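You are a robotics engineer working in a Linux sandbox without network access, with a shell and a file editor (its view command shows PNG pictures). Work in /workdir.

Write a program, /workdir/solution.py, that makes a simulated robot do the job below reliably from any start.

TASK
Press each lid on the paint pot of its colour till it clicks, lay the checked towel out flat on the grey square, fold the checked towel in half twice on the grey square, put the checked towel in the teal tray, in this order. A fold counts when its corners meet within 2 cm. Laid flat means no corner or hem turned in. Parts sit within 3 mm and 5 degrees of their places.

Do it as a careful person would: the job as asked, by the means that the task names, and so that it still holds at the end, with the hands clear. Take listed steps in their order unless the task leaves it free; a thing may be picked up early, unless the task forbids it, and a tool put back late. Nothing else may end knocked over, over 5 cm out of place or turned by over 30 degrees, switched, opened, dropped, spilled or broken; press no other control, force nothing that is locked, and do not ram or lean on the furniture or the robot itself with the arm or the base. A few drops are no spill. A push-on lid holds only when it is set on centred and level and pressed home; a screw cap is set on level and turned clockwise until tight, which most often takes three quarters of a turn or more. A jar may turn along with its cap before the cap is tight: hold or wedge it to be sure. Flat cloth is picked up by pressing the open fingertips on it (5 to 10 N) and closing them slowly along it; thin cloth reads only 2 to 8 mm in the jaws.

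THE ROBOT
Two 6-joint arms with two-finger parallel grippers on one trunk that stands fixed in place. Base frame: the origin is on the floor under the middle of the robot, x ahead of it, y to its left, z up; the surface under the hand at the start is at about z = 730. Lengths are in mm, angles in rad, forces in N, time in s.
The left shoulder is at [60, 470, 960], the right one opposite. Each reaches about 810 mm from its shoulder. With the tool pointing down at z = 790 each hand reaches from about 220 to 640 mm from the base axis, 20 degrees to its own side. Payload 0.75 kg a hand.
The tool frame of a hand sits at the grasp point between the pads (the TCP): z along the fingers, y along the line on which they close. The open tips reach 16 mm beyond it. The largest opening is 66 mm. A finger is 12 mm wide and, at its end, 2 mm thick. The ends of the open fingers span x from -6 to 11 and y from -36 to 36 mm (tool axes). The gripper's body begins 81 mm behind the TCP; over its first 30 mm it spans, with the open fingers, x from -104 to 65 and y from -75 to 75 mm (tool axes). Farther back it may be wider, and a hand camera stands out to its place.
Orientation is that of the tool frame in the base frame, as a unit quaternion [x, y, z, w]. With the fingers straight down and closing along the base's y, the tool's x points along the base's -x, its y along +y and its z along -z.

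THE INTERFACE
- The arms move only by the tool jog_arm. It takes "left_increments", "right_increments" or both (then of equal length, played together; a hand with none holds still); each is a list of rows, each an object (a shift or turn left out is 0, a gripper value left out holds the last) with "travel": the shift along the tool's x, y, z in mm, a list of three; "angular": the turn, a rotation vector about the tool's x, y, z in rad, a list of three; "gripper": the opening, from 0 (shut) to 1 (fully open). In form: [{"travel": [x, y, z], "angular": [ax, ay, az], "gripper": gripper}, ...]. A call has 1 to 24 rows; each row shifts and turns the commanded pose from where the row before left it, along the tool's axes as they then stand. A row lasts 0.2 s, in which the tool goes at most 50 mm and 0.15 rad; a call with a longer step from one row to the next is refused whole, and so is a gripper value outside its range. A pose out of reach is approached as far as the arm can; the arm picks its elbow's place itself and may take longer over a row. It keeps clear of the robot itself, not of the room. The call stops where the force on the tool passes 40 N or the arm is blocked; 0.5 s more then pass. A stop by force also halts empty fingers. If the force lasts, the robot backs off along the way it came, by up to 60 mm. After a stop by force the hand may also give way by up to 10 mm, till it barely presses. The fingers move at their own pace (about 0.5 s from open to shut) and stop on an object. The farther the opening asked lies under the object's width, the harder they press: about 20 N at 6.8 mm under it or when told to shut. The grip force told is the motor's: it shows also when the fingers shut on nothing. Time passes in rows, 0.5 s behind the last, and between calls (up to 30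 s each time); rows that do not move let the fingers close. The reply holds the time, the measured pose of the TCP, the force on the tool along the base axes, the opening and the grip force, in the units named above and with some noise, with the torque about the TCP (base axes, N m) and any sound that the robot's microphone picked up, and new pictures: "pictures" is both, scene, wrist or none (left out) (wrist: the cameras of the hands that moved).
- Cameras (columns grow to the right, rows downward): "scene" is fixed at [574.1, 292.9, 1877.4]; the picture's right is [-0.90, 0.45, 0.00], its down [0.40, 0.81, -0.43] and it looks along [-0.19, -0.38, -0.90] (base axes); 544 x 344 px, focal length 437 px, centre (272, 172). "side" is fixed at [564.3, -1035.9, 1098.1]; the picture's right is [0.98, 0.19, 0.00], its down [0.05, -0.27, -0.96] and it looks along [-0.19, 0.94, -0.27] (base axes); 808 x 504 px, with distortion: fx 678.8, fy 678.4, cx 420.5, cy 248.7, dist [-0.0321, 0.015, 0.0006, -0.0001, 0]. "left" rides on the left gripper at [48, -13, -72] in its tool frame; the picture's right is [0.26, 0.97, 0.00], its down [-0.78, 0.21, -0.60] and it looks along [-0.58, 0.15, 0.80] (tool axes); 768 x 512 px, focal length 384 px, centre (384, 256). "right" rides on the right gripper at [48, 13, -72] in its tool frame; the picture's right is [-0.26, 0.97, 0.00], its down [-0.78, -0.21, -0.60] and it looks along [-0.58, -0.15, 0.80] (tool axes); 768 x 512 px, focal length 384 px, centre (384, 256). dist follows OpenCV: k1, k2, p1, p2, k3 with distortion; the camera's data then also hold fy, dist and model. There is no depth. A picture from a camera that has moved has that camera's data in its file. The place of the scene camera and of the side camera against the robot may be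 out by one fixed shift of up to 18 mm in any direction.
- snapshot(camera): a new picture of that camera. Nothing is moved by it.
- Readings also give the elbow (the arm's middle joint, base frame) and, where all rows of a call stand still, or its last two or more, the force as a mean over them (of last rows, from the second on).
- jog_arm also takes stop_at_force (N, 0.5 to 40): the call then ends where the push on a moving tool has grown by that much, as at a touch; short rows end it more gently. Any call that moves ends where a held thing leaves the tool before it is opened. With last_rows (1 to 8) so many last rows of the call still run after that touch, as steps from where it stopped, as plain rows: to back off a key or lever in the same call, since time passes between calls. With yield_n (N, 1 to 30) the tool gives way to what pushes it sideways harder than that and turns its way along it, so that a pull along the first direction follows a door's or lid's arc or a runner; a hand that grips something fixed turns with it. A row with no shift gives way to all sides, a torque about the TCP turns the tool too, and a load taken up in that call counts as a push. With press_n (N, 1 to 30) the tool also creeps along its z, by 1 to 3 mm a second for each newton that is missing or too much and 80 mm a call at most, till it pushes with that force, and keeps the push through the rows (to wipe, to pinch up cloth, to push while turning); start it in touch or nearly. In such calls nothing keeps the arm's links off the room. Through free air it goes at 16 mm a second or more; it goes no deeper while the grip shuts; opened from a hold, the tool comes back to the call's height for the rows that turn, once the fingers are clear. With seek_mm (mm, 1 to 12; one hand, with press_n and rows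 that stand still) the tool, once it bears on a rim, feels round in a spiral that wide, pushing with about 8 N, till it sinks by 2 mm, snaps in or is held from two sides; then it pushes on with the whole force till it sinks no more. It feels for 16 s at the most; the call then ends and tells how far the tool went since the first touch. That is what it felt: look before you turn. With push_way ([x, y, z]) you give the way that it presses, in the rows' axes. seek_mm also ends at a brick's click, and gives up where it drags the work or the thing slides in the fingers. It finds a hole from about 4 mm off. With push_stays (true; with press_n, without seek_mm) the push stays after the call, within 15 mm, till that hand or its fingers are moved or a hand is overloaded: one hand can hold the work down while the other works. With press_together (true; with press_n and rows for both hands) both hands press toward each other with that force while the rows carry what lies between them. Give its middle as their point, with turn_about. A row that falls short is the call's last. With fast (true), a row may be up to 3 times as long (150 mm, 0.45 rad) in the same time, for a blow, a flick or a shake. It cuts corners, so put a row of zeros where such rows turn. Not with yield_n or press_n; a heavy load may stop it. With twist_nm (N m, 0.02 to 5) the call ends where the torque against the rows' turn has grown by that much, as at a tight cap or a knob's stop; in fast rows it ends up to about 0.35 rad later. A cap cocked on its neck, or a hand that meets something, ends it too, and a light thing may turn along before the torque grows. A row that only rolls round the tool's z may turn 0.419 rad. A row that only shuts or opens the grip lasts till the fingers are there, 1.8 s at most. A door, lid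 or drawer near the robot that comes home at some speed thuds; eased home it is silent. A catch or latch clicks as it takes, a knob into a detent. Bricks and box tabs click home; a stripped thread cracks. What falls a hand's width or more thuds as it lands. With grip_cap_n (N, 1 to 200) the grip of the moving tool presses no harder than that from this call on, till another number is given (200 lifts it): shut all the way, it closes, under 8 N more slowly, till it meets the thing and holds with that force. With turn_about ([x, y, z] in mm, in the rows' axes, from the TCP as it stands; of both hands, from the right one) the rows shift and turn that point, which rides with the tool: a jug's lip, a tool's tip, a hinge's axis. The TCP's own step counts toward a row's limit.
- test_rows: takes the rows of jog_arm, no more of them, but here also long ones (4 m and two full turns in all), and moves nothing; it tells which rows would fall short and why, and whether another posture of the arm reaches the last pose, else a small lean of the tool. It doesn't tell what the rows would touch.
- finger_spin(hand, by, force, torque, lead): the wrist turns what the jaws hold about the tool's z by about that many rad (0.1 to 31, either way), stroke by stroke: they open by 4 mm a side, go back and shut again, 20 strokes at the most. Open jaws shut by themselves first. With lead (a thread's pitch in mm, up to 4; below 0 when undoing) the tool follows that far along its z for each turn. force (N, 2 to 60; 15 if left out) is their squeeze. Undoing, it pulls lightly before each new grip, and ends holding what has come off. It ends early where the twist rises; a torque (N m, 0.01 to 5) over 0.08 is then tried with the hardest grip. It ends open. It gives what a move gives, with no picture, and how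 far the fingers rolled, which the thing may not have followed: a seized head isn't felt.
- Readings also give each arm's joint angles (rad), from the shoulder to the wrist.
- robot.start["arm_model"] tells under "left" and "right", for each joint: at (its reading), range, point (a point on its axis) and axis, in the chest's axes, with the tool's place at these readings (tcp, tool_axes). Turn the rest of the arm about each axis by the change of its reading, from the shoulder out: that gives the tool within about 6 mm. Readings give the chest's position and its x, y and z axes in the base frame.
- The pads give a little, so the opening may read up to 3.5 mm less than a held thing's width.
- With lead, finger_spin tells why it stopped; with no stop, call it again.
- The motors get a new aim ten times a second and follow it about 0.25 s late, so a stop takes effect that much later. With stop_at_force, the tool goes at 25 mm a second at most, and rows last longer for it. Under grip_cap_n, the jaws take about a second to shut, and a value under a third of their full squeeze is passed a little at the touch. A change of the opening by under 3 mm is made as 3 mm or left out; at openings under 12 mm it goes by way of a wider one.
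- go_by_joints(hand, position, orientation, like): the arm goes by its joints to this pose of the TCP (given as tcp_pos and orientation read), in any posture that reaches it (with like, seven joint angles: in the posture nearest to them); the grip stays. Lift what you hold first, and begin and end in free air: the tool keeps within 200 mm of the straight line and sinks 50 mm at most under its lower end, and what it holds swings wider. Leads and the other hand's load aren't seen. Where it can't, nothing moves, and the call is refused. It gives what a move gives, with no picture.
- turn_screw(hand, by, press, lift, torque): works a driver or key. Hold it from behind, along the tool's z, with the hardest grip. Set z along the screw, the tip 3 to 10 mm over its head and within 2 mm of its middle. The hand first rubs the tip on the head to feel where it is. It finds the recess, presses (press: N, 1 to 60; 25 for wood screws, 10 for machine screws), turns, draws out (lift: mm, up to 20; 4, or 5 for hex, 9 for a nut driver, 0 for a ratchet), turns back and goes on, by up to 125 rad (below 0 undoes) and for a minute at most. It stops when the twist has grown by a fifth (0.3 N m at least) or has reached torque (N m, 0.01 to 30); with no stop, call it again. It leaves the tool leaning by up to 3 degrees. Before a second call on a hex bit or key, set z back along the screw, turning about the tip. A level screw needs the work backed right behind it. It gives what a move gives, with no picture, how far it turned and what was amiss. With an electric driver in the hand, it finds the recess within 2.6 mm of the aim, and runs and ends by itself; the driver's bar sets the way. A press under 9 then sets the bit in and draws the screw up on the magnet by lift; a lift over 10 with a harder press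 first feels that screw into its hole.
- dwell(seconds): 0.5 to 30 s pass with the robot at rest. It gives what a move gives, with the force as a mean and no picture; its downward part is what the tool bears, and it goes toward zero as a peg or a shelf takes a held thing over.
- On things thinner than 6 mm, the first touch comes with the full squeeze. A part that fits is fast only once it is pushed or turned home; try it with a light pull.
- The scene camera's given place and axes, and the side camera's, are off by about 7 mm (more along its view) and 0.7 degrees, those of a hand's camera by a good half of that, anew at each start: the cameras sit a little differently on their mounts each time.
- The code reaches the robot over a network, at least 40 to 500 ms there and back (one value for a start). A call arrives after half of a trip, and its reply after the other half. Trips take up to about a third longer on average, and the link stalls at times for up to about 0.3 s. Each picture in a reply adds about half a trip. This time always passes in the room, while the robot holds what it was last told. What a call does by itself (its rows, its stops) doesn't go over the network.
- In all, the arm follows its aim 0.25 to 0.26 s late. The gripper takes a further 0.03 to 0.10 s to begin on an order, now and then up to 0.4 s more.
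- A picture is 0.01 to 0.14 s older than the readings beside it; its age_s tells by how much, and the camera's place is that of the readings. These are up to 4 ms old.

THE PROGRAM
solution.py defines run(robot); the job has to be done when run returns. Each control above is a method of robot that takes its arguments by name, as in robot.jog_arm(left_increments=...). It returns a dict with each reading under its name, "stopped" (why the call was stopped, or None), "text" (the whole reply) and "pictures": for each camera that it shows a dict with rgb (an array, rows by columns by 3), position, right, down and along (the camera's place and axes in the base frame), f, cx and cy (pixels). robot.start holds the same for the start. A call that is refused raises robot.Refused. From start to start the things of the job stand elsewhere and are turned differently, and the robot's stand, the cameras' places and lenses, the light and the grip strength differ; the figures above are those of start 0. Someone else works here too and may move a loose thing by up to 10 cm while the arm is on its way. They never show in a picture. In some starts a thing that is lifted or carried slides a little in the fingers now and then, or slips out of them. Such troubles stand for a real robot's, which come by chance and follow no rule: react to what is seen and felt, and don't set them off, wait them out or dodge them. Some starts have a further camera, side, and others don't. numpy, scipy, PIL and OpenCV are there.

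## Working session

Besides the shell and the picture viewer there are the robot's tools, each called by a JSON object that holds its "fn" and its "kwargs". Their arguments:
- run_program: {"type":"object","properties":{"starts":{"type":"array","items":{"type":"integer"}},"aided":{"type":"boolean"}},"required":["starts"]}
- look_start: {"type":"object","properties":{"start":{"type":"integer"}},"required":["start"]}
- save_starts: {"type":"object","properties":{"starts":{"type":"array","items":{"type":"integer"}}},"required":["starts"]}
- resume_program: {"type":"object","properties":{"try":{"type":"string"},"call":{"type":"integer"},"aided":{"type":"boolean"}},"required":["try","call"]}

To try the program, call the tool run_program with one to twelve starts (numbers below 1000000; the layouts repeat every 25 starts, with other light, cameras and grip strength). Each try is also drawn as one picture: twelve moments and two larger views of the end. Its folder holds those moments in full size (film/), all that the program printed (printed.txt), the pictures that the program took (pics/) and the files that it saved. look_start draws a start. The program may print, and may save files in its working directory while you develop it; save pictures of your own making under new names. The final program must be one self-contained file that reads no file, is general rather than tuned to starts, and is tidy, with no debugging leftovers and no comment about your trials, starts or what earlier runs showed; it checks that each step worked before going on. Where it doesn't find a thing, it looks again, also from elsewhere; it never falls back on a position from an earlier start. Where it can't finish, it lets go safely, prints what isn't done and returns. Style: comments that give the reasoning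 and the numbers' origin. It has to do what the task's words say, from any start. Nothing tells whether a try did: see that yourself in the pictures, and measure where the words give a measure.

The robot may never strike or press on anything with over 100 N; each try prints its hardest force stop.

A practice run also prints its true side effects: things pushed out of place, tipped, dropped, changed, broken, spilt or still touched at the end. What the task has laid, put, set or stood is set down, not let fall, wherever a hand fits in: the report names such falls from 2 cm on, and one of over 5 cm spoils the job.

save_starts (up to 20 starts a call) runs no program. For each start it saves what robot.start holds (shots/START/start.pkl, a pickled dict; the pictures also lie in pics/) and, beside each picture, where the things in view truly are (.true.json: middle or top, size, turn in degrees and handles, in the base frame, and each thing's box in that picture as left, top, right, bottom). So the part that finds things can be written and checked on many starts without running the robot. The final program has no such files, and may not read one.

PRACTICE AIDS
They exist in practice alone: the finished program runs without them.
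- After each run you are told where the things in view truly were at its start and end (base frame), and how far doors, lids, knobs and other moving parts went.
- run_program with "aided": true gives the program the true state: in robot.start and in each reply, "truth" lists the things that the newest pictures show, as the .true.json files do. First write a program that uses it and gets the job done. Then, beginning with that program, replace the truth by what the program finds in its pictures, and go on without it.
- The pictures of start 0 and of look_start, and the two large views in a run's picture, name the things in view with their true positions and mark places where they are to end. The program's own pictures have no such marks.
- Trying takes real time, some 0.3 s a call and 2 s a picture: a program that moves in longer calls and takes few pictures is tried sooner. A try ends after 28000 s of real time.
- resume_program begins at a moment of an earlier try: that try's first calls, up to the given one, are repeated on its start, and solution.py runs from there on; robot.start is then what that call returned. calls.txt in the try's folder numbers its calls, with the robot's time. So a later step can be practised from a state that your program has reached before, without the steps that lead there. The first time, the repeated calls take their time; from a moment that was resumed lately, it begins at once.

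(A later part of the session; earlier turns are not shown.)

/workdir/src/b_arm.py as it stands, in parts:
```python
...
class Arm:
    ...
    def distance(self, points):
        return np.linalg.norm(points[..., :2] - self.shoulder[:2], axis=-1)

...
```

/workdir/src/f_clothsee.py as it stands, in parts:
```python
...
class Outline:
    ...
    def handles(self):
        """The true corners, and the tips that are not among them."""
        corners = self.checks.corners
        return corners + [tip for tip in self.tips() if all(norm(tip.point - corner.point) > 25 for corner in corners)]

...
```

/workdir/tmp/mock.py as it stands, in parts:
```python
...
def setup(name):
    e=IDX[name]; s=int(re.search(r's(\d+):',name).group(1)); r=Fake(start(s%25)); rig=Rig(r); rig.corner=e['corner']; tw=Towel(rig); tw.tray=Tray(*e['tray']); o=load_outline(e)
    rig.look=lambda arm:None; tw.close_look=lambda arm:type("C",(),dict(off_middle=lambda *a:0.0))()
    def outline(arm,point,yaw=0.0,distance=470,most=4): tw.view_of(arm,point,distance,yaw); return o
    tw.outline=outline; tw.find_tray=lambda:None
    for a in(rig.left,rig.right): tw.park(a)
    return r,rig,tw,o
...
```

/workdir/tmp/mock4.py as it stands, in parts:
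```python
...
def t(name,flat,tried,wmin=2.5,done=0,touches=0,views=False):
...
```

```bash
cd /workdir; sed -n 236,385p src/h_job.py; cat dev/e46.py; cat tmp/mock4.py
```

```text
            if not self.moved:
                self.draw_out(self.find())
                self.let_go()
        self.park(self.left)
        return True

    def spread(self, outline, bent, folded):
        """One move towards a flat towel: pull it straight if it is nearly so, lay it by a hem if one shows, else bare one."""
        hems = [(right, left) for right, left in outline.checks.whole_hems() if unit(left.point - right.point)[1] > 0.3]
        say('HEMS', round(outline.area / TOWEL.prod(), 2), len(hems), 'pulls', self.pulls, 'lays', self.lays)
        diagonals = outline.checks.diagonals()
        if self.has_shape(outline, SPREAD_OUT) and not self.on_square(outline) and self.pulls < 4:
            say('DRAG')
            self.pulls += 1
            self.bring_onto_square(outline)
        elif bent and self.sweeps < 2:
            self.sweeps += 1
            self.flatten(outline, bent)
        elif bent and self.lays < 4:
            self.last_grips, self.pulls, self.sweeps, self.lays, self.flips = [], 0, 0, self.lays + 1, self.flips + 1
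            self.turn_over(outline)
        elif diagonals and 0.8 < norm(diagonals[0][1].point - diagonals[0][0].point) / norm(TOWEL) < 0.985 and self.pulls < 4:
            self.pulls += 1
            self.pull_straight(*diagonals)
        elif hems and self.lays < 4:
            right, left = max(hems, key=lambda hem: self.is_near(*hem))
            if not self.reaches(self.right, right):
                say('NEAR')
                self.lays += 0.5
                self.bring_near(outline, right.point + 45 * right.inward)
                return
            self.last_grips, self.pulls, self.sweeps, self.lays = [], 0, 0, self.lays + 1
            if self.take_hem(right, left):
                self.lay_by_hem(self.is_near(right, left))
        else:
            self.pulls, self.sweeps, self.lays = 0, 0, 0
            if self.draw_out(outline, folded) and self.show_ears():
                self.lay_by_ear()

    @staticmethod
    def is_near(right, left):
        """Whether a hem is on the robot's side of the cloth."""
        return (right.inward + left.inward) @ across(left.point - right.point) < 0

    def draw_out(self, outline, folded=False):
        """The left hand hangs the towel from a tip and lays it along the lane; it then still holds that tip.

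        The corner that is farthest from the grip hangs lowest, and so trails and comes to lie free.
        Tells whether the tip is likely to be a corner itself: one that the stripes prove, or one that trailed.
        """
        def merit(tip):
            far = min((norm(tip.point - grip) for grip in last_grips), default=0.0) / 300
            return (far - tip.error / 10 - self.left.lean_for(at(tip.point, TABLE)) / 60
                    - (self.tray.outside(tip.point) < 30))

        last_grips, self.last_grips = self.last_grips, []
        tips, middle = sorted(outline.handles(), key=merit), outline.points.mean(0)
        if folded:  # it opens only if hung from its right end, and best from the far corner, which is one of its own
            tips = sorted((tip for tip in tips if tip.point[1] < middle[1] - 40), key=lambda tip: tip.point[0])
        near = [tip for tip in tips if self.reaches(self.left, tip)]
        if not near:
            self.park(self.left)
            edge = outline.edge[self.right.distance(outline.edge).argmin()]
            tips = [tip for tip in [Tip(edge, unit(middle - edge), 180)] + tips if self.reaches(self.right, tip)]
            if tips and self.take(self.right, tips[-1]) and self.lift(150):
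                self.carry({self.right: -90}, [(LANE + 30, -150, 380), (*self.in_reach(LANE, 220, (0, -1)), 30)])
                self.last_grips = [self.right.tip[:2]]
            return False
        self.park(self.right)
        if not (self.take(self.left, near[-1]) and self.lift(160)):
            self.last_grips = [near[-1].point]
            return False
        first = -175 - self.rig.corner[1]  # as far to the right as the arm reaches up there
        last = min(505, self.in_reach(LANE, 300, (0, -1))[1] + 305)
        way = {self.left: -90}
        # Hung from a corner the towel is up to 430 long, from elsewhere down to 300.
        if not (self.carry(way, [(LANE, first + 100, 455), (LANE, first, 435)], step=35)
                and self.carry(way, [(LANE, first + 375, 285), (LANE, last - 15, 110), (LANE, last, 25)])):
            return False
        self.last_grips, self.moved = [self.left.tip[:2]], True
        truth_towel(self.rig, 'drawn')
        return bool(last_grips) or isinstance(near[-1], Corner)

    def show_ears(self):
        """The right hand takes the trailing corner too, and the towel is laid folded along the line between the two.

        If that is a diagonal, the other two corners then stick out towards the robot, one flap on the other.
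        The hand holds on whose corner shares a long hem with the upper one.
        """
        held = self.left.tip[:2]
        for back in (385, 290):
            outline = self.outline(self.right, self.spot(LANE, held[1] - self.rig.corner[1] - back), 80, 440, 1)
            tips = [tip for tip in outline.handles() if norm(tip.point - held) > 270]
            if tips:
                break
        else:
            return False
        tip = max(tips, key=lambda tip: norm(tip.point - held) - 4 * tip.error)
        if not (self.reaches(self.right, tip) and self.take(self.right, tip)):
            return False
        if self.right.width > 4 and not isinstance(self.taken[self.right], Corner):
            return False
        if not self.carry({self.right: 90, self.left: -90}, [(LANE, 75, 265)], self.gap() - 15):
            return False
        gap = self.stretch(440) - 10
        self.last_grips = []
        start, end, line = self.plan_lay(True, gap, RUN)
        # The flaps hang side by side, and the one nearer the robot ends on top. Which that is depends on the face that was up.
        surest = min(self.taken.values(), key=lambda tip: tip.error)
        mirrored = isinstance(surest, Corner) and across(surest.along) @ surest.side > 0
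        say('EARS', 'mirror' if mirrored else 'plain' if isinstance(surest, Corner) else 'unknown', start, end, line)
        if not self.carry({self.right: line, self.left: line + 180},  # the flaps hang up to 230 low
                          [(*start, 245), (*(0.65 * start + 0.35 * end), 180), (*end, 9)], gap, 20):
            return False
        if gap < 380:  # no diagonal, which would leave about 415; but the flaps' tips are likely to be corners
            self.last_grips = [self.left.tip[:2], self.right.tip[:2]]
            self.smooth_down({self.left: 15 * heading(line), self.right: -15 * heading(line)})
            return False
        self.smooth_down({self.right: -15 * heading(line)} if mirrored else {self.left: 15 * heading(line)})
        return True

    def lay_by_ear(self):
        """The free hand takes the ear that shares a long hem with the corner in the other, and the towel is laid out.

        If the other ear's flap lies across that hem it would be left hanging over it: so it is folded back first.
        """
        holder, arm = (self.right, self.left) if self.right in self.twist else (self.left, self.right)
        held, line = holder.tip[:2], unit((arm.tip - holder.tip)[:2])
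        out = across(line) * np.sign(line[1])
        for first in (True, False):
            outline = self.outline(arm, held + 215 * line + 135 * out, 0, 490, 1)
            truth_towel(self.rig, 'ears')
            checks = outline.checks
            ears = [tip for tip in outline.handles() if (tip.point - held) @ out > 50 and norm(tip.point - held) < 390]
            # From the grip, the far end of the long hem lies 360 mm off and that of the short one 245; less with creases.
            longs = [tip for tip in ears if (norm(tip.point - held) > 250 and unit(held - tip.point) @ tip.along > 0.8
                                             if isinstance(tip, Corner) else norm(tip.point - held) > 300)]
            shorts = [tip for tip in ears if isinstance(tip, Corner) and unit(held - tip.point) @ tip.side > 0.8]
            long = min(longs, key=lambda tip: tip.error, default=None)
            say('EAR', first, [(int(norm(t.point - held)), type(t).__name__, isinstance(t, Corner) and bool(checks.on_top(t))) for t in longs], [(int(norm(t.point - held)), bool(checks.on_top(t))) for t in shorts])
            free = isinstance(long, Corner) and checks.on_top(long)
            if first and shorts and not free and (long is None or checks.on_top(shorts[0])):
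                if not (self.reaches(arm, shorts[0]) and self.take(arm, shorts[0])):
                    return
                here, there = arm.tip[:2] - self.rig.corner, held + 205 * line - 50 * out - self.rig.corner
                self.carry({arm: bearing(shorts[0].inward)},
                           [(*(0.8 * here + 0.2 * there), 70), (*(0.4 * here + 0.6 * there), 90), (*there, 35)])
                self.let_go(arm)
            elif long is not None and self.reaches(arm, long):
                way = unit(held - long.point)
def uncrease(T,arm,corner,inward,tilt,depth=19,opening=34):
    rig=T.rig
    axes=T.astride(arm,corner+depth*inward,inward,2)
    T.touch(arm,corner+(depth-opening/2)*inward,axes,opening,6); rig.look(arm)
    rig.press(arm,T.stroke(arm,(opening/2-2)*inward,[*np.linspace(opening,14,4)[1:],0,0])+[{}],6,grip_cap_n=SQUEEZE)
    if not T.caught(arm,axes,bearing(inward)): 
        rig.grip([arm],30); T.withdraw(arm); return
    rig.look(arm); truth_towel(rig,'bit')
    p=corner+depth*inward; swung=turn(at(-across(inward),0)*np.radians(tilt))@axes
    rig.move({arm:[(at(p+25*inward,TABLE+45),axes),(at(p+90*inward,TABLE+70),swung)]},step=15); truth_towel(rig,'swung'); rig.look(arm)
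    rig.move({arm:[(at(p+40*inward,TABLE+55),axes),(at(p+4*inward,TABLE+18),axes)]},step=15)
    T.let_go(opening=30); truth_towel(rig,'released'); rig.look(arm)
def pinch_edge(self, arm, edge, inward, depth, layers, roll=5, force=9, out=10):
    opening = depth + out
    axes = self.astride(arm, edge + depth * inward, inward, roll)
    self.touch(arm, edge + (depth - opening / 2) * inward, axes, opening, force, 2); self.rig.look(arm)
    ws=np.linspace(opening,14,8)
    for k in (1,3,5):
        self.rig.press(arm,[{}]*(3 if k==1 else 0)+self.stroke(arm,(ws[0]-ws[2])/2*inward,ws[k:k+2])+[{}],force,grip_cap_n=SQUEEZE,push_stays=True); self.rig.look(arm)
    self.rig.press(arm, self.stroke(arm,8*inward,[14,0,0])+[{}, {}], force); self.rig.look(arm)
    ok=self.caught(arm, axes, bearing(inward)); self.rig.look(arm); truth_towel(self.rig,'bit')
    return ok
def draw_on(T,top,target,opening=62,force=8):
    arm=T.left; way=unit(target-top); lag=norm(target-top)
    pin=target+(-22,5)
    axes=T.astride(arm,pin,-way,1)
    T.touch(arm,pin-opening/2*way,axes,opening,force,6); T.rig.look(arm)
    T.rig.press(arm,T.stroke(arm,lag/2*way,np.linspace(opening,opening-lag,4)[1:])+[{},{}],force,grip_cap_n=SQUEEZE); T.rig.look(arm)
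    T.withdraw(arm)
def fix(T):
    C=truth_towel(T.rig,'step2'); top=C[C[:,1].argmax(),:2]; target=C[C[:,1].argmin(),:2]
    if norm(top-target)>10:
        draw_on(T,top,target); truth_towel(T.rig,'step2'); T.find((130,130))
def begin(robot):
    rig=resumed(robot); T=Towel(rig); T.moved=True
    rig.truth={t['name']:t for t in robot.snapshot(camera='scene')['truth']}; T.find_tray(); return rig,T
import sys; sys.argv=sys.argv[:1]
exec(open('/workdir/tmp/mock.py').read().split("if __name__")[0])
IDX=pickle.load(open('tmp/idx80.pkl','rb')); lib.debug_view=lambda *a:None
def t(name,flat,tried,wmin=2.5,done=0,touches=0,views=False):
    print('==',name); r,rig,tw,o=setup(name); r.taut=335; r.wmin=wmin; rig.look=lambda arm:o.views[0]
    if views:
        def look(arm):
            tip,ax=arm.pose(); cam=tip+ax@LENS; print('   cam',arm.name,cam-at(rig.corner,730),'lean %.0f'%np.degrees(np.arccos(-ax[2,2])),'room %.0f'%rig.room(arm,tip,ax)); return o.views[0]
        rig.look=look
    tw.read_insets(load_outline(IDX[flat])); tw.tried=tried; tw.steps_done=done; tw.touches=touches
    try: print(tw.step(o)); tw.let_go(); print('  t',round(r.t))
    except Exception: traceback.print_exc()
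for n in('083s150:345','083s155:547','083s167:356','080s148:248','083s173:323'):
    if n in IDX: t(n,n,0,views=True)
    else: print(n,[k for k in IDX if k.startswith(n[:7])])
t('083s150:427','083s150:347',2,done=2,touches=3)
t('083s167:467','083s167:358',2,done=2,touches=5)
t('083s151:381','083s151:294',3,done=3,touches=3)
t('083s170:483','083s170:366',3,done=3,touches=3)
t('083s173:439','083s173:337',3,done=3,touches=3)
t('083s173:447','083s173:337',0)
t('080s146:343','080s146:241',3,done=3,touches=3)
t('080s109:426','080s109:370',2,8,done=2)
t('083s173:404','083s173:337',3,8,done=3)
t('083s158:380','083s158:313',3,8,done=3)
r,rig,tw,o=setup('083s173:404')
for d in(800,850,900,950):
  for arm,b in((rig.left,-60),(rig.right,50)):
    for yaw in(0,-60):
      tw.view_of(arm,arm.shoulder[:2]+d*heading(b),470,yaw); tip,ax=arm.pose(); print(d,arm.name,yaw,'room %.0f'%rig.room(arm,tip,ax),'lean %.0f'%np.degrees(np.arccos(-ax[2,2])))
```

```bash
cd /workdir; cat src/a_head.py src/b_arm.py
```

```text
"""Lids onto the paint pots; towel laid flat, folded twice and put in the tray.

Lengths are in mm and angles in degrees unless a name says otherwise. A hand's
pose is the point between its fingertips and the tool's axes, both as they
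truly are: each arm is first calibrated on the grid of the grey square.
"""
from collections import namedtuple
from functools import cached_property
from itertools import permutations, product

import cv2
import numpy as np
from scipy import ndimage
from scipy.optimize import least_squares
from scipy.spatial.transform import Rotation

TABLE = 730.0
UP = np.array([0.0, 0.0, 1.0])
TIP = 16.0  # the fingertips lie this far beyond the TCP
OPEN = 66.0  # the widest opening

# Sizes of the things, measured in the pictures.
SQUARE = np.array([500.0, 560.0])  # the grey square, along x and y
GRID = 50.0  # the pitch of its grid ...
GRID_START = np.array([35.0, 40.0])  # ... and its first lines, from the near right corner


class Unfinished(Exception):
    """A step cannot be completed."""


# ---------------------------------------------------------------- geometry

def vec(*values):
    return np.array(values, float)


def at(xy, z):
    return vec(xy[0], xy[1], z)


def norm(v):
    return float(np.linalg.norm(v))


def unit(v):
    return np.asarray(v, float) / max(norm(v), 1e-9)


def across(v):
    """The plane vector v turned a quarter turn to the left."""
    return vec(-v[1], v[0])


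def bearing(v):
    return float(np.degrees(np.arctan2(v[1], v[0])))


def heading(angle):
    return vec(np.cos(np.radians(angle)), np.sin(np.radians(angle)))


def wrap(value, period=360.0):
    return (value + period / 2) % period - period / 2


def turn(rotvec):
    return Rotation.from_rotvec(rotvec).as_matrix()


def rotvec(matrix):
    return Rotation.from_matrix(matrix).as_rotvec()


def tool(yaw, lean=0.0, towards=None):
    """Tool axes with the hand camera facing yaw and the tips swung out by lean.

    The tips swing towards yaw unless told otherwise, which keeps both at one height.
    """
    axis = -across(heading(yaw if towards is None else towards))
    return (turn(at(axis, 0) * np.radians(lean)) @ turn(UP * np.radians(yaw))
            @ np.diag([-1.0, 1.0, -1.0]))


def tilt_and_yaw(axes):
    """Tool axes split into a turn about a level axis (x and y, rad) and the yaw of the upright hand."""
    axis = np.cross(-UP, axes[:, 2])
    tilt = unit(axis) * np.arctan2(norm(axis), -axes[2, 2])
    return tilt[:2], bearing(-(turn(-tilt) @ axes)[:2, 0])


def white_of(pixels):
    """The colour of white under this light: the mean of the brighter, nearly grey pixels."""
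    pixels = pixels.reshape(-1, 3)
    level = pixels.mean(1)
    greyish = (np.ptp(pixels, axis=1) < 0.22 * level) & (pixels.max(1) < 252)
    if greyish.sum() < 50:
        return np.full(3, 200.0)
    pixels, level = pixels[greyish], level[greyish]
    return pixels[level >= np.percentile(level, 70)].mean(0)


class View:
    """A picture with its camera's pose."""

    def __init__(self, picture):
        self.rgb = np.asarray(picture["rgb"])
        self.f = float(picture["f"])
        self.centre = vec(picture["cx"], picture["cy"]) - 0.5  # pixel middles are whole numbers here
        self.position = np.array(picture["position"], float)
        self.axes = np.column_stack([picture["right"], picture["down"], picture["along"]]).astype(float)
        self.free = np.ones(self.rgb.shape[:2], bool)  # pixels that the robot does not hide
        self.white = white_of(self.rgb[::4, ::4].astype(np.float32))
        self.classes = None  # what it shows of the towel, once worked out

    def project(self, points):
        local = (np.asarray(points, float) - self.position) @ self.axes
        return local[..., :2] / np.maximum(local[..., 2:], 1e-3) * self.f + self.centre

    def hide(self, hulls):
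        """Mark what lies behind the convex hulls of these sets of points as not seen."""
        hidden = np.zeros(self.free.shape, np.uint8)
        for hull in hulls:
            local = (hull - self.position) @ self.axes
            edges = np.concatenate([local + (other - local) * t for other in local for t in np.linspace(0, 1, 9)])
            edges = edges[edges[:, 2] > 4]  # the part in front of the lens
            if len(edges):
                outline = edges[:, :2] / edges[:, 2:] * self.f + self.centre
                cv2.fillConvexPoly(hidden, cv2.convexHull(outline.astype(np.int32)), 1)
        self.free &= hidden == 0

    def rays(self, pixels):
        plane = (np.asarray(pixels, float) - self.centre) / self.f
        return np.concatenate([plane, np.ones_like(plane[..., :1])], -1) @ self.axes.T

    def on_plane(self, pixels, z):
        rays = self.rays(pixels)
        return self.position[:2] + rays[..., :2] * (z - self.position[2]) / np.minimum(rays[..., 2:], -1e-3)

    def pixels(self):
        rows, cols = np.indices(self.rgb.shape[:2])
        return np.dstack([cols, rows])

    @staticmethod
    def cells(low, high, cell, z):
        """Points of the plane z between two corners, indexed [x, y]."""
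        x, y = np.meshgrid(np.arange(low[0], high[0], cell), np.arange(low[1], high[1], cell), indexing="ij")
        return np.dstack([x, y, np.full_like(x, z)])

    def sample(self, image, points):
        """An image of this view's size at the pixels of points; 0 outside."""
        uv = np.clip(self.project(points), -9, 9999).astype(np.float32)
        return cv2.remap(np.asarray(image, np.float32), uv if uv.ndim == 3 else uv[None], None, cv2.INTER_LINEAR)

    def from_above(self, low, high, cell=1.0, z=TABLE):
        """The plane z between two corners, and which of its cells are seen."""
        points = self.cells(low, high, cell, z)
        return self.sample(self.rgb, points), self.sample(self.free, points) > 0.99

# ---------------------------------------------------------------- the arms

JOINTS = [0, 1, 3, 4, 5, 6]  # the third of the seven readings belongs to no joint
# How far off the calibration's unknowns are likely to be: six joint zeros, the
# hand camera's turn and shift on its mount, and the shift of the whole arm.
SPREAD = np.r_[np.radians([1.5, 0.5, 0.6, 3, 2.5, 3]), np.radians([0.4] * 3), [4.0] * 3, 15, 15, 1.5]
# How far each joint trails its command, measured by stepping it to and fro.
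FRICTION = np.radians([0.1, 0.3, 0.38, 0.15, 0.18, 0.1])
# From shoulder to wrist the links are 606 mm long. Short of 580 the elbow keeps
# enough bend to be steered, and short of 550 enough for fine work.
STRETCH, EASY_STRETCH = 580.0, 550.0
ROLL = 160.0  # the hand turns half a turn either way from the arm's bearing; this leaves a margin


class Arm:
    """One arm's kinematics, and the errors that lie between its readings and the truth."""

    def __init__(self, name, start):
        model = start["arm_model"][name]
        chest = np.array(start["chest position"], float)
        self.name = name
        self.axis = np.array([unit(model["axis"][j]) for j in JOINTS])
        self.point = np.array([model["point"][j] for j in JOINTS]) + chest
        self.zero = np.array([model["at"][j] for j in JOINTS])
        self.range = np.array([model["range"][j] for j in JOINTS])
        self.tcp = np.array(model["tcp"]) + chest
        self.axes = Rotation.from_matrix(model["tool_axes"]).as_matrix()
        self.shoulder = self.point[1]
        self.error = np.zeros(len(SPREAD))
        self.sightings = []
        self.lead = np.zeros(6)  # by how much each joint's command is ahead of the joint
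        self.update(start)

    def update(self, reply):
        self.read_tcp = np.array(reply[self.name + "_tcp_pos"], float)
        self.read_axes = Rotation.from_quat(reply[self.name + "_orientation"]).as_matrix()
        self.joints = np.array(reply[self.name + "_joint angles"], float)[JOINTS]
        self.elbow = np.array(reply[self.name + "_elbow"], float)
        self.width = reply[self.name + "_gripper_width"]
        self.squeeze = reply[self.name + "_grip_force"]
        self.force = np.array(reply[self.name + "_ft_force"], float)

    def forward(self, joints):
        """The TCP, the tool's axes and the Jacobian at these joint angles."""
        spin, shift, axes, points = np.eye(3), np.zeros(3), [], []
        steps = turn(self.axis * (joints - self.zero)[:, None])
        for axis, point, step in zip(self.axis, self.point, steps):
            axes.append(spin @ axis)
            points.append(spin @ point + shift)
            shift = shift + spin @ (point - step @ point)
            spin = spin @ step
        tcp = spin @ self.tcp + shift
        return tcp, spin @ self.axes, np.vstack([np.cross(axes, tcp - np.array(points)).T, np.transpose(axes)])

    def inverse(self, tcp, axes):
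        """Joint angles for a pose, elbow up, or None where it is out of reach."""
        way = tcp - 200 * axes[:, 2] - self.shoulder  # the wrist lies 200 mm behind the TCP
        waist = np.arctan2(way[1], way[0])
        roll = np.radians(wrap(bearing(axes[:2, 1]) - 90 - np.degrees(waist)))
        joints = vec(waist * self.axis[0, 2], 0.4, 1.7, 0, 1.0, roll * -self.axis[0, 2])
        weight = np.repeat([1.0, 200.0], 3)
        for _ in range(40):
            here, here_axes, jacobian = self.forward(joints)
            miss = np.r_[tcp - here, rotvec(axes @ here_axes.T)] * weight
            if norm(miss) < 0.02:
                inside = np.all((joints > self.range[:, 0]) & (joints < self.range[:, 1]))
                return joints if inside else None
            jacobian = jacobian * weight[:, None]
            step = np.linalg.solve(jacobian.T @ jacobian + 4 * np.eye(6), jacobian.T @ miss)
            joints = joints + step * min(1.0, 0.4 / np.abs(step).max())
        return None

    def correction(self, joints, error=None):
        """The turn and shift that take a read pose to the true one at these joint angles."""
        error = self.error if error is None else error
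        tcp, axes, _ = self.forward(joints)
        true_tcp, true_axes, _ = self.forward(joints + error[:6])
        spin = true_axes @ axes.T
        return spin, true_tcp + error[12:] - spin @ tcp

    def pose(self):
        spin, shift = self.correction(self.joints)
        axes = spin @ self.read_axes
        return spin @ self.read_tcp + shift + TIP * axes[:, 2], axes

    @property
    def tip(self):
        return self.pose()[0]

    def as_read(self, tip, axes):
        """What TCP and axes will read when the hand truly has this pose."""
        tcp = tip - TIP * axes[:, 2]
        joints = self.inverse(tcp - self.error[12:], axes)
        spin, shift = self.correction(self.joints if joints is None else joints - self.error[:6])
        return spin.T @ (tcp - shift), spin.T @ axes

    def with_lead(self, poses):
        """The commands for a run of read poses: each joint is led by its friction, the way it is to go."""
        commands, last = [], None
        for tcp, axes in poses:
            joints = self.inverse(tcp, axes)
            if joints is not None:
                # The shoulder's friction grows with its load, and so with the reach.
                friction = FRICTION + np.eye(6)[1] * np.radians(0.0017) * norm((tcp - self.shoulder)[:2])
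                if last is not None:
                    # A very small turn takes up only part of the lead, so that it cannot overshoot by much.
                    self.lead = np.clip(self.lead + 4 * (joints - last), -friction, friction)
                last = joints
            twist = self.forward(self.joints if last is None else last)[2] @ self.lead
            commands.append((tcp + twist[:3], turn(twist[3:]) @ axes))
        return commands

    def stretch(self, tip, axes):
        return norm(tip - (200 + TIP) * axes[:, 2] - self.shoulder)

    def lean_for(self, tip, stretch=STRETCH):
        """The least lean with which the arm reaches tip."""
        needed = [self.stretch(tip, tool(self.bearing(tip), lean)) for lean in range(71)]
        return next((lean for lean, s in enumerate(needed) if s < stretch), int(np.argmin(needed)))

    def eased(self, tcp, axes, stretch):
        """The pose leaned about the fingertips until it needs no more than this stretch: a straight elbow locks."""
        tip = tcp + TIP * axes[:, 2]
        outward = turn(at(-across(heading(self.bearing(tip))), 0) * np.radians(0.25))
        while stretch < self.stretch(tip, axes) > self.stretch(tip, outward @ axes):
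            axes = outward @ axes
        return tip - TIP * axes[:, 2], axes

    def distance(self, points):
        return np.linalg.norm(points[..., :2] - self.shoulder[:2], axis=-1)

    def bearing(self, point):
        return bearing(np.asarray(point)[:2] - self.shoulder[:2])

    def reaching(self, tip, yaw=None):
        """A pose at tip, as upright as the reach allows and as near to yaw as the wrist's stops do."""
        towards = self.bearing(tip)
        roll = 0.0 if yaw is None else np.clip(wrap(yaw - towards), -ROLL, ROLL)
        return tip, tool(towards + roll, self.lean_for(tip), towards)

    def ends(self, start, end):
        """Two poses as position, tilt and yaw (rad), the yaw going the long way if the wrist's stop is in the short."""
        (tilt, yaw), (end_tilt, end_yaw) = tilt_and_yaw(start[1]), tilt_and_yaw(end[1])
        change, swing = wrap(end_yaw - yaw), self.bearing(end[0]) - self.bearing(start[0])
        if abs(change - swing) > 15:
            change = wrap(end_yaw - self.bearing(end[0])) - wrap(yaw - self.bearing(start[0])) + swing
        return np.r_[start[0], tilt, np.radians(yaw)], np.r_[end[0], end_tilt, np.radians(yaw + change)]

    def camera(self, reading, error=None):
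        """The hand camera's true position and axes, from the readings that came with a picture."""
        error = self.error if error is None else error
        joints, hand_axes, position, axes = reading
        spin, shift = self.correction(joints, error)
        return (spin @ (position + hand_axes @ error[9:12]) + shift,
                spin @ turn(hand_axes @ error[6:9]) @ axes)

    def hulls(self):
        """Sets of points whose convex hulls cover the fingers, the hand and the forearm."""
        tip, axes = self.pose()
        fingers = [[(x, side * (self.width / 2 + y), z - TIP) for z, xs, ys in FINGER for x in xs for y in ys]
                   for side in (-1, 1)]
        ball = 55 * np.vstack([np.eye(3), -np.eye(3)])
        forearm = np.vstack([tip - (200 + TIP) * axes[:, 2] + ball, self.elbow + ball])
        return [tip + np.array(points) @ axes.T for points in fingers + [HULL]] + [forearm]

    def view(self, picture, other):
        """A hand camera's picture with its true pose, and its fingers and the other arm masked out."""
        view = View(picture)
        view.reading = (self.joints, self.read_axes, view.position, view.axes)
        view.position, view.axes = self.camera(view.reading)
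        view.tip, view.hand_axes = self.pose()
        view.hide(self.hulls()[:2] + other.hulls())
        return view

    def calibrate(self, reading=None, position=None, axes=None):
        """Refit the errors, with one more sighting of where the camera truly was."""
        if reading is not None:
            self.sightings.append((reading, position, axes))

        def misses(scaled):
            out = [scaled]
            for reading, position, axes in self.sightings:
                model_position, model_axes = self.camera(reading, scaled * SPREAD)
                # The grid gives the camera to about 0.5 mm and 0.1 degrees.
                out += [(model_position - position) / 0.5, np.degrees(rotvec(model_axes @ axes.T)) / 0.1]
            return np.concatenate(out)

        self.error = least_squares(misses, self.error / SPREAD, loss="soft_l1", f_scale=3.0).x * SPREAD


# The fingers widen from the tips to their roots: tool z, then the spans in x and y.
FINGER = [(17.5, (-7.5, 9), (-1.5, 4)), (-45, (-34, 36), (-1.5, 24)), (-80, (-34, 36), (-1.5, 40))]

# The hand's outermost points in tool axes, from the fingertips: the box on its
# bracket, the finger rail, the camera and the wrist.
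HULL = np.array([(x, side * y, z) for side in (-1, 1) for xs, y, zs in (
    ((-110, -65), 25, (-100, -151)), ((-22, 22), 75, (-97, -127)), ((65,), 30, (-78, -104)),
    ((-35, 35), 35, (-160, -230))) for x in xs for z in zs])
# The room: the wall and its sill in x from the square's corner; the robot's own bench.
WALL, SILL, SILL_Z = 515.0, 462.0, 900.0
BENCH_X, BENCH_Z = 178.0, 832.0
OVER_ALL = 850.0  # fingertips at this height clear everything on the counter


class Rig:
    """Both arms, moved by their true poses."""

    def __init__(self, robot):
        self.robot = robot
        self.left, self.right = Arm("left", robot.start), Arm("right", robot.start)
        self.corner = None  # the grey square's near right corner
        self.scene_corner = None  # the same, as the scene camera has it
        self.snaps = 0  # how many have been heard
        self.time = 0.0

    def jog(self, rows, **options):
        """Play rows, given for each arm, in calls of at most 24."""
        count = max(len(r) for r in rows.values())
        for first in range(0, count, 24):
            reply = self.robot.jog_arm(
                **{arm.name + "_increments": r[first:first + 24] for arm, r in rows.items()}, **options)
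            self.left.update(reply)
            self.right.update(reply)
            self.time = reply["time_s"]
            self.snaps += any(line.startswith("heard") and ("snap" in line or "click" in line)
                              for line in reply["text"].splitlines())
            trace(self, rows, reply, options)
            if reply["stopped"]:
                for arm in rows:  # a stop sets the command to where the hand is
                    arm.lead = np.zeros(6)
                break
        return reply

    def move(self, paths, step=45.0, width=None, rest=0, **options):
        """Take each arm through its poses, starting from where it is read to be.

        The arms pass their n-th poses together; step is the most that a row of 0.2 s goes.
        """
        paths = {arm: path if isinstance(path, list) else [path] for arm, path in paths.items()}
        legs = [dict(zip(paths, goals)) for goals in zip(*paths.values())]
        poses = {arm: [(arm.read_tcp, arm.read_axes)] for arm in paths}
        for leg in legs:
            self.extend(poses, {arm: arm.as_read(*goal) for arm, goal in leg.items()}, step, 0.13, STRETCH + 12)
        if len(legs) > 1 and any(arm.inverse(*pose) is None for arm in poses for pose in poses[arm]):
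            # Rows are relative, so one that falls short would shift all later legs: start each afresh.
            for leg in legs:
                reply = self.move(leg, step, width, rest * (leg is legs[-1]), **options)
                if reply["stopped"]:
                    break
            return reply
        led = {arm: arm.with_lead(poses[arm]) for arm in paths}
        commands = {arm: led[arm][:1] for arm in paths}
        for goals in list(zip(*led.values()))[1:]:
            self.extend(commands, dict(zip(led, goals)), 49.9, 0.145, np.inf)  # the limits of a row
        rows = {arm: [{"travel": (axes.T @ (next_tcp - tcp)).tolist(), "angular": rotvec(axes.T @ next_axes).tolist()}
                      for (tcp, axes), (next_tcp, next_axes) in zip(path, path[1:])] + [{} for _ in range(rest)]
                for arm, path in commands.items()}
        if width is not None:
            for arm_rows in rows.values():
                arm_rows[0]["gripper"] = width / OPEN
        return self.jog(rows, **options)

    @staticmethod
    def extend(paths, goals, step, radians, stretch):
        """Continue each arm's list of poses to its goal, all in the same number of even steps."""
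        ends = {arm: arm.ends(path[-1], goals[arm]) for arm, path in paths.items()}
        count = int(max(np.ceil(max(norm((end - start)[:3]) / step, norm((end - start)[3:]) / radians, 0.5))
                        for start, end in ends.values()))
        while True:
            more = {arm: [arm.eased(x[:3], turn(at(x[3:5], 0)) @ tool(np.degrees(x[5])), stretch)
                          for x in np.linspace(start, end, count + 1)] for arm, (start, end) in ends.items()}
            if count > 200 or all(norm(rotvec(a[1].T @ b[1])) <= radians
                                  for path in more.values() for a, b in zip(path, path[1:])):
                break
            count += 1
        for arm, path in more.items():
            paths[arm] += path[1:]

    def settle(self, poses, within=2.0, degrees=1.0, tries=5, **options):
        """Joint friction leaves a hand some mm short: ask for the rest until it is there."""
        for attempt in range(tries + 1):
            off = {}
            for arm, (tip, axes) in poses.items():
                here, here_axes = arm.pose()
                if norm(tip - here) > within or np.degrees(norm(rotvec(axes @ here_axes.T))) > degrees:
                    off[arm] = (tip, axes)
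            if not off or attempt == tries:
                return not off
            self.move(off, step=20.0, **options)

    def room(self, arm, tip, axes):
        """By how many mm a pose is clear of the furniture and of the arm's own limits."""
        tcp = tip - TIP * axes[:, 2]
        joints = arm.inverse(tcp, axes)
        if joints is None:
            return -100.0
        x, _, z = (tip + HULL @ axes.T).T
        ahead = self.corner[0] + np.where(z > SILL_Z - 20, SILL, WALL) - x
        behind = np.maximum(x - BENCH_X, z - BENCH_Z) + 8  # the robot keeps off its bench by itself
        stops = np.minimum(joints - arm.range[:, 0], arm.range[:, 1] - joints)
        return min(ahead.min(), behind.min(), z.min() - 755,  # the tray's rim
                   600 - arm.stretch(tip, axes),
                   2 * np.degrees(stops.min()), np.degrees(abs(joints[4])))  # a straight wrist cannot be steered

    def best_axes(self, arm, tip, options):
        """Of (cost, axes) options the cheapest that has room at tip and on the last 45 mm before it."""
        best, least = None, np.inf
        for cost, axes in sorted(options, key=lambda option: option[0]):
            if cost < least:
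                room = min(self.room(arm, tip - back * axes[:, 2], axes) for back in (0, 45))
                cost += 6 * max(0.0, 14 - room) + 30 * max(0.0, 5 - room)
                cost += max(0.0, arm.stretch(tip, axes) - EASY_STRETCH)
                if cost < least:
                    best, least = axes, cost
        return best

    def level(self, arm, tip, yaw):
        """The most upright pose at tip with both fingertips at one height."""
        return tip, self.best_axes(arm, tip, [(abs(lean), tool(yaw, lean)) for lean in range(-45, 46, 3)])

    def press(self, arm, rows, force, **options):
        """Play rows while pushing straight down."""
        return self.jog({arm: rows}, press_n=force, push_way=(arm.pose()[1].T @ -UP).tolist(), **options)

    def travel(self, arm, tip, axes, height=OVER_ALL, **options):
        """Go to a pose over the top of things, turning the hand only well away from sill and bench."""
        def stage(point):
            return vec(np.clip(point[0], 270, self.corner[0] + 300), point[1], max(point[2], height))

        here, here_axes = arm.pose()
        path = [(here - np.clip(height - here[2], 0, 45) * here_axes[:, 2], here_axes), (stage(here), here_axes),
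                (stage(tip), axes), (tip, axes)]
        path = [pose for pose, before in zip(path, [(here, here_axes)] + path)
                if norm(pose[0] - before[0]) > 1 or pose[1] is not before[1]]
        return self.move({arm: path}, **options)

    def grip(self, arms, *widths, **options):
        return self.jog({arm: [{"gripper": w / OPEN} for w in widths] for arm in arms}, **options)

    def look(self, arm):
        """A picture from a hand at rest."""
        reply = self.jog({arm: [{}]}, pictures="wrist")
        return arm.view(reply["pictures"][arm.name], self.right if arm is self.left else self.left)

    def overview(self):
        """A picture from the scene camera, shifted to agree with the arms and with these masked out."""
        view = View(self.robot.snapshot(camera="scene")["pictures"]["scene"])
        if self.scene_corner is not None:
            view.position += at(self.corner - self.scene_corner, 0)
            view.hide(self.left.hulls() + self.right.hulls())
        return view
```

```bash
cd /workdir; cat tmp/mock.py | head -80; cat > tmp/mock5.py <<'E'
import sys; sys.argv=sys.argv[:1]
exec(open('/workdir/tmp/mock4.py').read().split("for n in(")[0])
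for name in ('083s173:439','083s173:447','083s151:381'):
    r,rig,tw,o=setup(name)
    d=tw.right.distance(o.edge); edge=o.edge[d.argmin()]; mid=o.points.mean(0)
    print(name,rig.corner,'dmin',d.min(),'edge',edge,'mid',mid,tw.right.distance(mid),tw.left.distance(o.edge).min(),[(t.point.round(),round(float(tw.right.distance(t.point+45*t.inward))),round(float(tw.left.distance(t.point+45*t.inward)))) for t in o.handles()])
t('083s173:439','083s173:337',3,done=3,touches=3)
t('083s173:447','083s173:337',0)
t('083s151:381','083s151:294',3,done=3,touches=3)
E
python3 tmp/mock5.py 2>&1 | tail -60
```

```text
"""Dry run of the towel moves on an ideal arm, with stored outlines."""
import sys,os; sys.path.insert(0,'/workdir'); os.chdir('/workdir')
import lib
from lib import *
import re,traceback
lib.truth_towel=lambda *a:None; lib.debug=lambda *a:None; lib.VARIANT=lambda:10
class Fake:
    class Refused(Exception): pass
    def __init__(s,st): s.start=st; s.state=dict(st); s.arms={n:Arm(n,st) for n in('left','right')}; s.t=0; s.short=[]
    def jog_arm(s,**k):
        for n,a in s.arms.items():
            rows=k.get(n+'_increments')
            if not rows: continue
            assert len(rows)<=24
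            p=np.array(s.state[n+'_tcp_pos'],float); R=Rotation.from_quat(s.state[n+'_orientation']).as_matrix()
            for r in rows:
                assert norm(r.get('travel',[0]))<=50 and norm(r.get('angular',[0]))<=.15
                p=p+R@np.array(r.get('travel',[0,0,0])); R=R@turn(r.get('angular',[0,0,0]))
                if 'gripper' in r: assert 0<=r['gripper']<=1; s.state[n+'_gripper_width']=max(getattr(s,"wmin",2.5),66*r['gripper'])
            if 'press_n' in k: p[2]=731-16*R[2,2]
            j=a.inverse(p,R)
            if j is None: print('   !! unreachable',n,p,sys._getframe(3).f_code.co_name)
            else: s.state[n+'_joint angles']=np.insert(j,2,0)
            s.state[n+'_tcp_pos']=p; s.state[n+'_orientation']=Rotation.from_matrix(R).as_quat(); nr=len(rows)
        s.t+=0.2*nr+0.8
        s.state['right_ft_force']=[0,max(0,norm(np.array(s.state['left_tcp_pos'])-s.state['right_tcp_pos'])-getattr(s,'taut',999)),0]
        return {**s.state,'text':'','stopped':None,'time_s':s.t}
def setup(name):
    e=IDX[name]; s=int(re.search(r's(\d+):',name).group(1)); r=Fake(start(s%25)); rig=Rig(r); rig.corner=e['corner']; tw=Towel(rig); tw.tray=Tray(*e['tray']); o=load_outline(e)
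    rig.look=lambda arm:None; tw.close_look=lambda arm:type("C",(),dict(off_middle=lambda *a:0.0))()
    def outline(arm,point,yaw=0.0,distance=470,most=4): tw.view_of(arm,point,distance,yaw); return o
    tw.outline=outline; tw.find_tray=lambda:None
    for a in(rig.left,rig.right): tw.park(a)
    return r,rig,tw,o
IDX=pickle.load(open('tmp/idx74.pkl','rb'))
if __name__=='__main__':
  for name in sys.argv[2:]:
    name='074'+name; print('==',name); r,rig,tw,o=setup(name); r.taut=335; r.wmin={"fold_across":4.2,"put_away":8.4}.get(sys.argv[1],2.5)
    try:
        if sys.argv[1]=='ear':
            tips=sorted(o.handles(),key=lambda t:t.point[1]); A,B=tips[0],tips[-1]; way=unit(B.point-A.point)
            for arm,p,w in((rig.right,A.point+35*way,bearing(way)),(rig.left,B.point-35*way,bearing(-way))):
                tw.twist[arm]=0; rig.move({arm:tw.held(arm,at(p,739),w)},width=0)
            tw.smooth_down({rig.left:15*way}); ok=tw.take_ear(); print('take_ear',ok)
            if ok and name.endswith('8'): tw.lay_by_hem(True)
        else: getattr(tw,sys.argv[1])(o)
        tw.let_go(); print('t',r.t)
    except Exception: traceback.print_exc()
083s173:439 [283.7  63.4] dmin 637.1213013261277 edge [565.3 -82. ] mid [625.1 -33.2] 714.2527649509123 652.075531491736 [(array([ 691., -125.]), 714, 824), (array([651.,  63.]), 757, 731), (array([530.,  17.]), 696, 694)]
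083s173:447 [283.7  63.4] dmin 632.5257682451403 edge [567.3 -92.3] mid [621.5 -41.7] 706.2486287079196 654.1090089279887 [(array([645.,  61.]), 749, 724), (array([ 692., -142.]), 708, 836), (array([528.,  13.]), 691, 696)]
083s151:381 [223.8 -90.4] dmin 543.9735257268652 edge [ 575.9 -297.9] mid [ 627.  -229.3] 616.0800606339586 787.969709954959 [(array([ 699., -137.]), 677, 878), (array([ 582., -316.]), 585, 936), (array([ 695., -333.]), 627, 979), (array([ 552., -146.]), 602, 833)]
== 083s173:439
SHAPE [137.5 197.5] off [-55.4   1.7  20.4   7.8] dent 31.6 wave 24.6 area 0.85 [ 245.9 -194. ] [420.5   2.4]
HEMS 0.21 0 pulls 0 lays 0
(150, 230)
  t 5
== 083s173:447
HEMS 0.21 0 pulls 0 lays 0
(150, 230)
  t 5
== 083s151:381
SHAPE [137.5 197.5] off [-13.3 -26.7  -1.5  19.6] dent 18.0 wave 15.2 area 0.93 [ 324.5 -243.5] [474.5 -47.3]
LAG [21.3 11.6] True 3
NEAT [21.3 11.6] even 0.64
HEMS 0.23 0 pulls 0 lays 0
TIP [ 470.9 -242.6] Tip 134  shift [0. 4.]
PINCH right [ 444.6 -206.6] twist 45 2.5 0.1
(150, 230)
  t 37
```

```bash
cd /workdir; cat dev/devlog.py dev/full.py; sed -n 210,220p runs/080_start116/calls.txt | cut -c1-200; ls runs | tail -20
```

```text
import pickle, time, sys
np.set_printoptions(precision=1,suppress=True,linewidth=220)
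_f=open('log.txt','w'); LOG=[]; _N=[0]; _T=[time.time()]
def say(*a): print(*a,file=_f,flush=True)
def trace(rig,rows,reply,options):
    _N[0]+=1; fr=sys._getframe(2); names=[]
    while fr and len(names)<3:
        if fr.f_code.co_name not in('jog','move','<module>'): names.append(fr.f_code.co_name)
        if fr.f_code.co_name=='run': break
        fr=fr.f_back
    for arm in rows:
        tip,R=arm.pose()
        say('#%d'%_N[0],'/'.join(names[::-1]),arm.name[0],'t=%.0f/%.0f'%(reply['time_s'],time.time()-_T[0]),tip,'roll %.1f lean %.0f'%(np.degrees(np.arcsin(R[2,1])),np.degrees(np.arccos(min(1,-R[2,2])))),'F',arm.force.round().astype(int),'w',arm.width,arm.squeeze,('STOP '+reply['stopped'].split(':',1)[-1][:44] if reply['stopped'] else ''),*[l[:170] for l in reply['text'].split('\n') if ('sound' in l or 'short' in l or 'click' in l or 'heard' in l)])
    if reply.get('truth'): rig.truth={t['name']:t for t in reply['truth']} if not hasattr(rig,'truth') else {**rig.truth,**{t['name']:t for t in reply['truth']}}
_view=Arm.view; _V=[0]
def view(self,picture,other):
    v=_view(self,picture,other); _V[0]+=1
    with open('v%03d_%s.pkl'%(_N[0],self.name),'wb') as f:
        pickle.dump(dict(jpg=None,position=v.position,axes=v.axes,tip=v.tip,hand_axes=v.hand_axes,width=self.width,reading=v.reading,read_position=picture['position'],free=np.packbits(v.free),corner=_RIG[0].corner,truth=getattr(_RIG[0],'truth',None),png=cv2.imencode('.png',v.rgb[...,::-1])[1]),f)
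    return v
Arm.view=view
_RIG=[None]; _init=Rig.__init__; _ov=Rig.overview
def init(self,robot):
    _init(self,robot); _RIG[0]=self
    if robot.start.get('truth'): self.truth={t['name']:t for t in robot.start['truth']}
Rig.__init__=init
def truth_towel(rig,note=''):
    if not hasattr(rig,'truth'): return
    r=rig.robot.snapshot(camera='scene'); _N[0]+=1
    rig.truth={**getattr(rig,'truth',{}),**{t['name']:t for t in r['truth']}}; t=rig.truth['checked towel']
    C=np.array(t['own_corners'])+at(rig.corner+SQUARE/2-rig.truth['grey square']['top'][:2],0); say('#%d'%_N[0],'TOWEL',note,(C-at(rig.corner,730)).astype(int).tolist(),t['lies_open'],t['top_z'],'edges',np.linalg.norm(C-np.roll(C,-1,0),axis=1))
    if note[:4]=='step' and note!='step0': say('PAIRS',note,[int(norm(C[a]-C[b])) for a,b in((0,1),(3,2),(0,3),(1,2),(0,2),(1,3))])
    return C
def save_state(rig):
    say('STATE',_N[0],repr(dict(corner=rig.corner.round(2).tolist(),scene=rig.scene_corner.tolist(),left=rig.left.error.round(5).tolist(),right=rig.right.error.round(5).tolist())))
def load_state(rig,s):
    rig.corner=np.array(s['corner']);rig.scene_corner=np.array(s.get('scene',s['corner']));rig.left.error=np.array(s['left']);rig.right.error=np.array(s['right'])
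def show_outline(o,views,crop=True,name=''):
    img=np.zeros(o.mask.shape+(3,),np.float32); best=np.zeros(o.mask.shape)
    for v in views:
        seen=v.sample(v.free,o.cells)>0.99; q=seen/np.linalg.norm(o.cells-v.position,axis=2)
        m=q>best; img[m]=v.sample(v.rgb,o.cells)[m]; best=np.maximum(best,q)
    img=cv2.resize(img[...,::-1].astype(np.uint8),None,fx=2,fy=2)
    px=lambda p:tuple(((np.asarray(p)[:2]-o.low)/CELL*2+0.5)[::-1].astype(int).tolist())
    for p in o.edge[::3]: cv2.circle(img,px(p),0,(0,255,0),-1)
    for t in o.tips(): cv2.line(img,px(t.point),px(t.point+30*t.inward),(255,100,0),2)
    if o.found:
        for c in o.checks.corners:
            cv2.polylines(img,[np.array([px(p) for p in [c.point,*c.hem]])],False,(0,200,0),3); cv2.circle(img,px(c.point),7,(255,0,0),-1); cv2.putText(img,'%.0f'%c.error,px(c.point+35*c.inward),0,0.9,(255,0,0),2)
        for a,b in o.checks.whole_hems(): cv2.line(img,px(a.point+20*a.inward),px(b.point+20*b.inward),(255,0,255),2)
    if crop and o.found:
        a=px(o.points.min(0)-30);b=px(o.points.max(0)+30); img=img[max(0,a[1]):b[1],max(0,a[0]):b[0]]
    img=img.copy(); cv2.putText(img,name,(3,18),0,0.7,(0,255,255),2)
    return img
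def debug(o,views):
    cv2.imwrite('o%03d.png'%_N[0],show_outline(o,views))
    say('OUTLINE',_N[0],int(o.area),[((t[0]-_RIG[0].corner).astype(int).tolist(),int(t.error)) for t in (o.handles() if o.found else [])])

def debug_view(tw,arm): tw.rig.look(arm)
CAP=1200
_tr=trace
def trace(rig,rows,reply,options):
    _tr(rig,rows,reply,options); rig.t=reply['time_s']
_sp=Towel.spread
def sp(self,o,*a):
    if self.rig.t>CAP: raise Unfinished('time cap')
    _sp(self,o,*a)
Towel.spread=sp
_lr=Lids.run
def lr(self):
    try: _lr(self)
    except Unfinished as e: say('LIDS FAILED',e); print('LIDS FAILED',e)
Lids.run=lr
_run=run
def run(robot):
    _run(robot); say('ALLDONE',_RIG[0].t); print('t',_RIG[0].t); truth_towel(_RIG[0],'step3')
210 399.1 s jog_arm
211 400.9 s jog_arm
212 401.9 s jog_arm
213 403.9 s jog_arm
214 404.8 s jog_arm
215 406.7 s jog_arm
216 407.6 s jog_arm
217 412.1 s jog_arm
218 413.0 s jog_arm
219 415.1 s jog_arm
220 416.5 s jog_arm
080_start122
080_start129
080_start132
080_start137
080_start146
080_start148
081_start116
082_start116
083_start150
083_start151
083_start152
083_start153
083_start155
083_start158
083_start164
083_start167
083_start168
083_start170
083_start173
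083_start174
```

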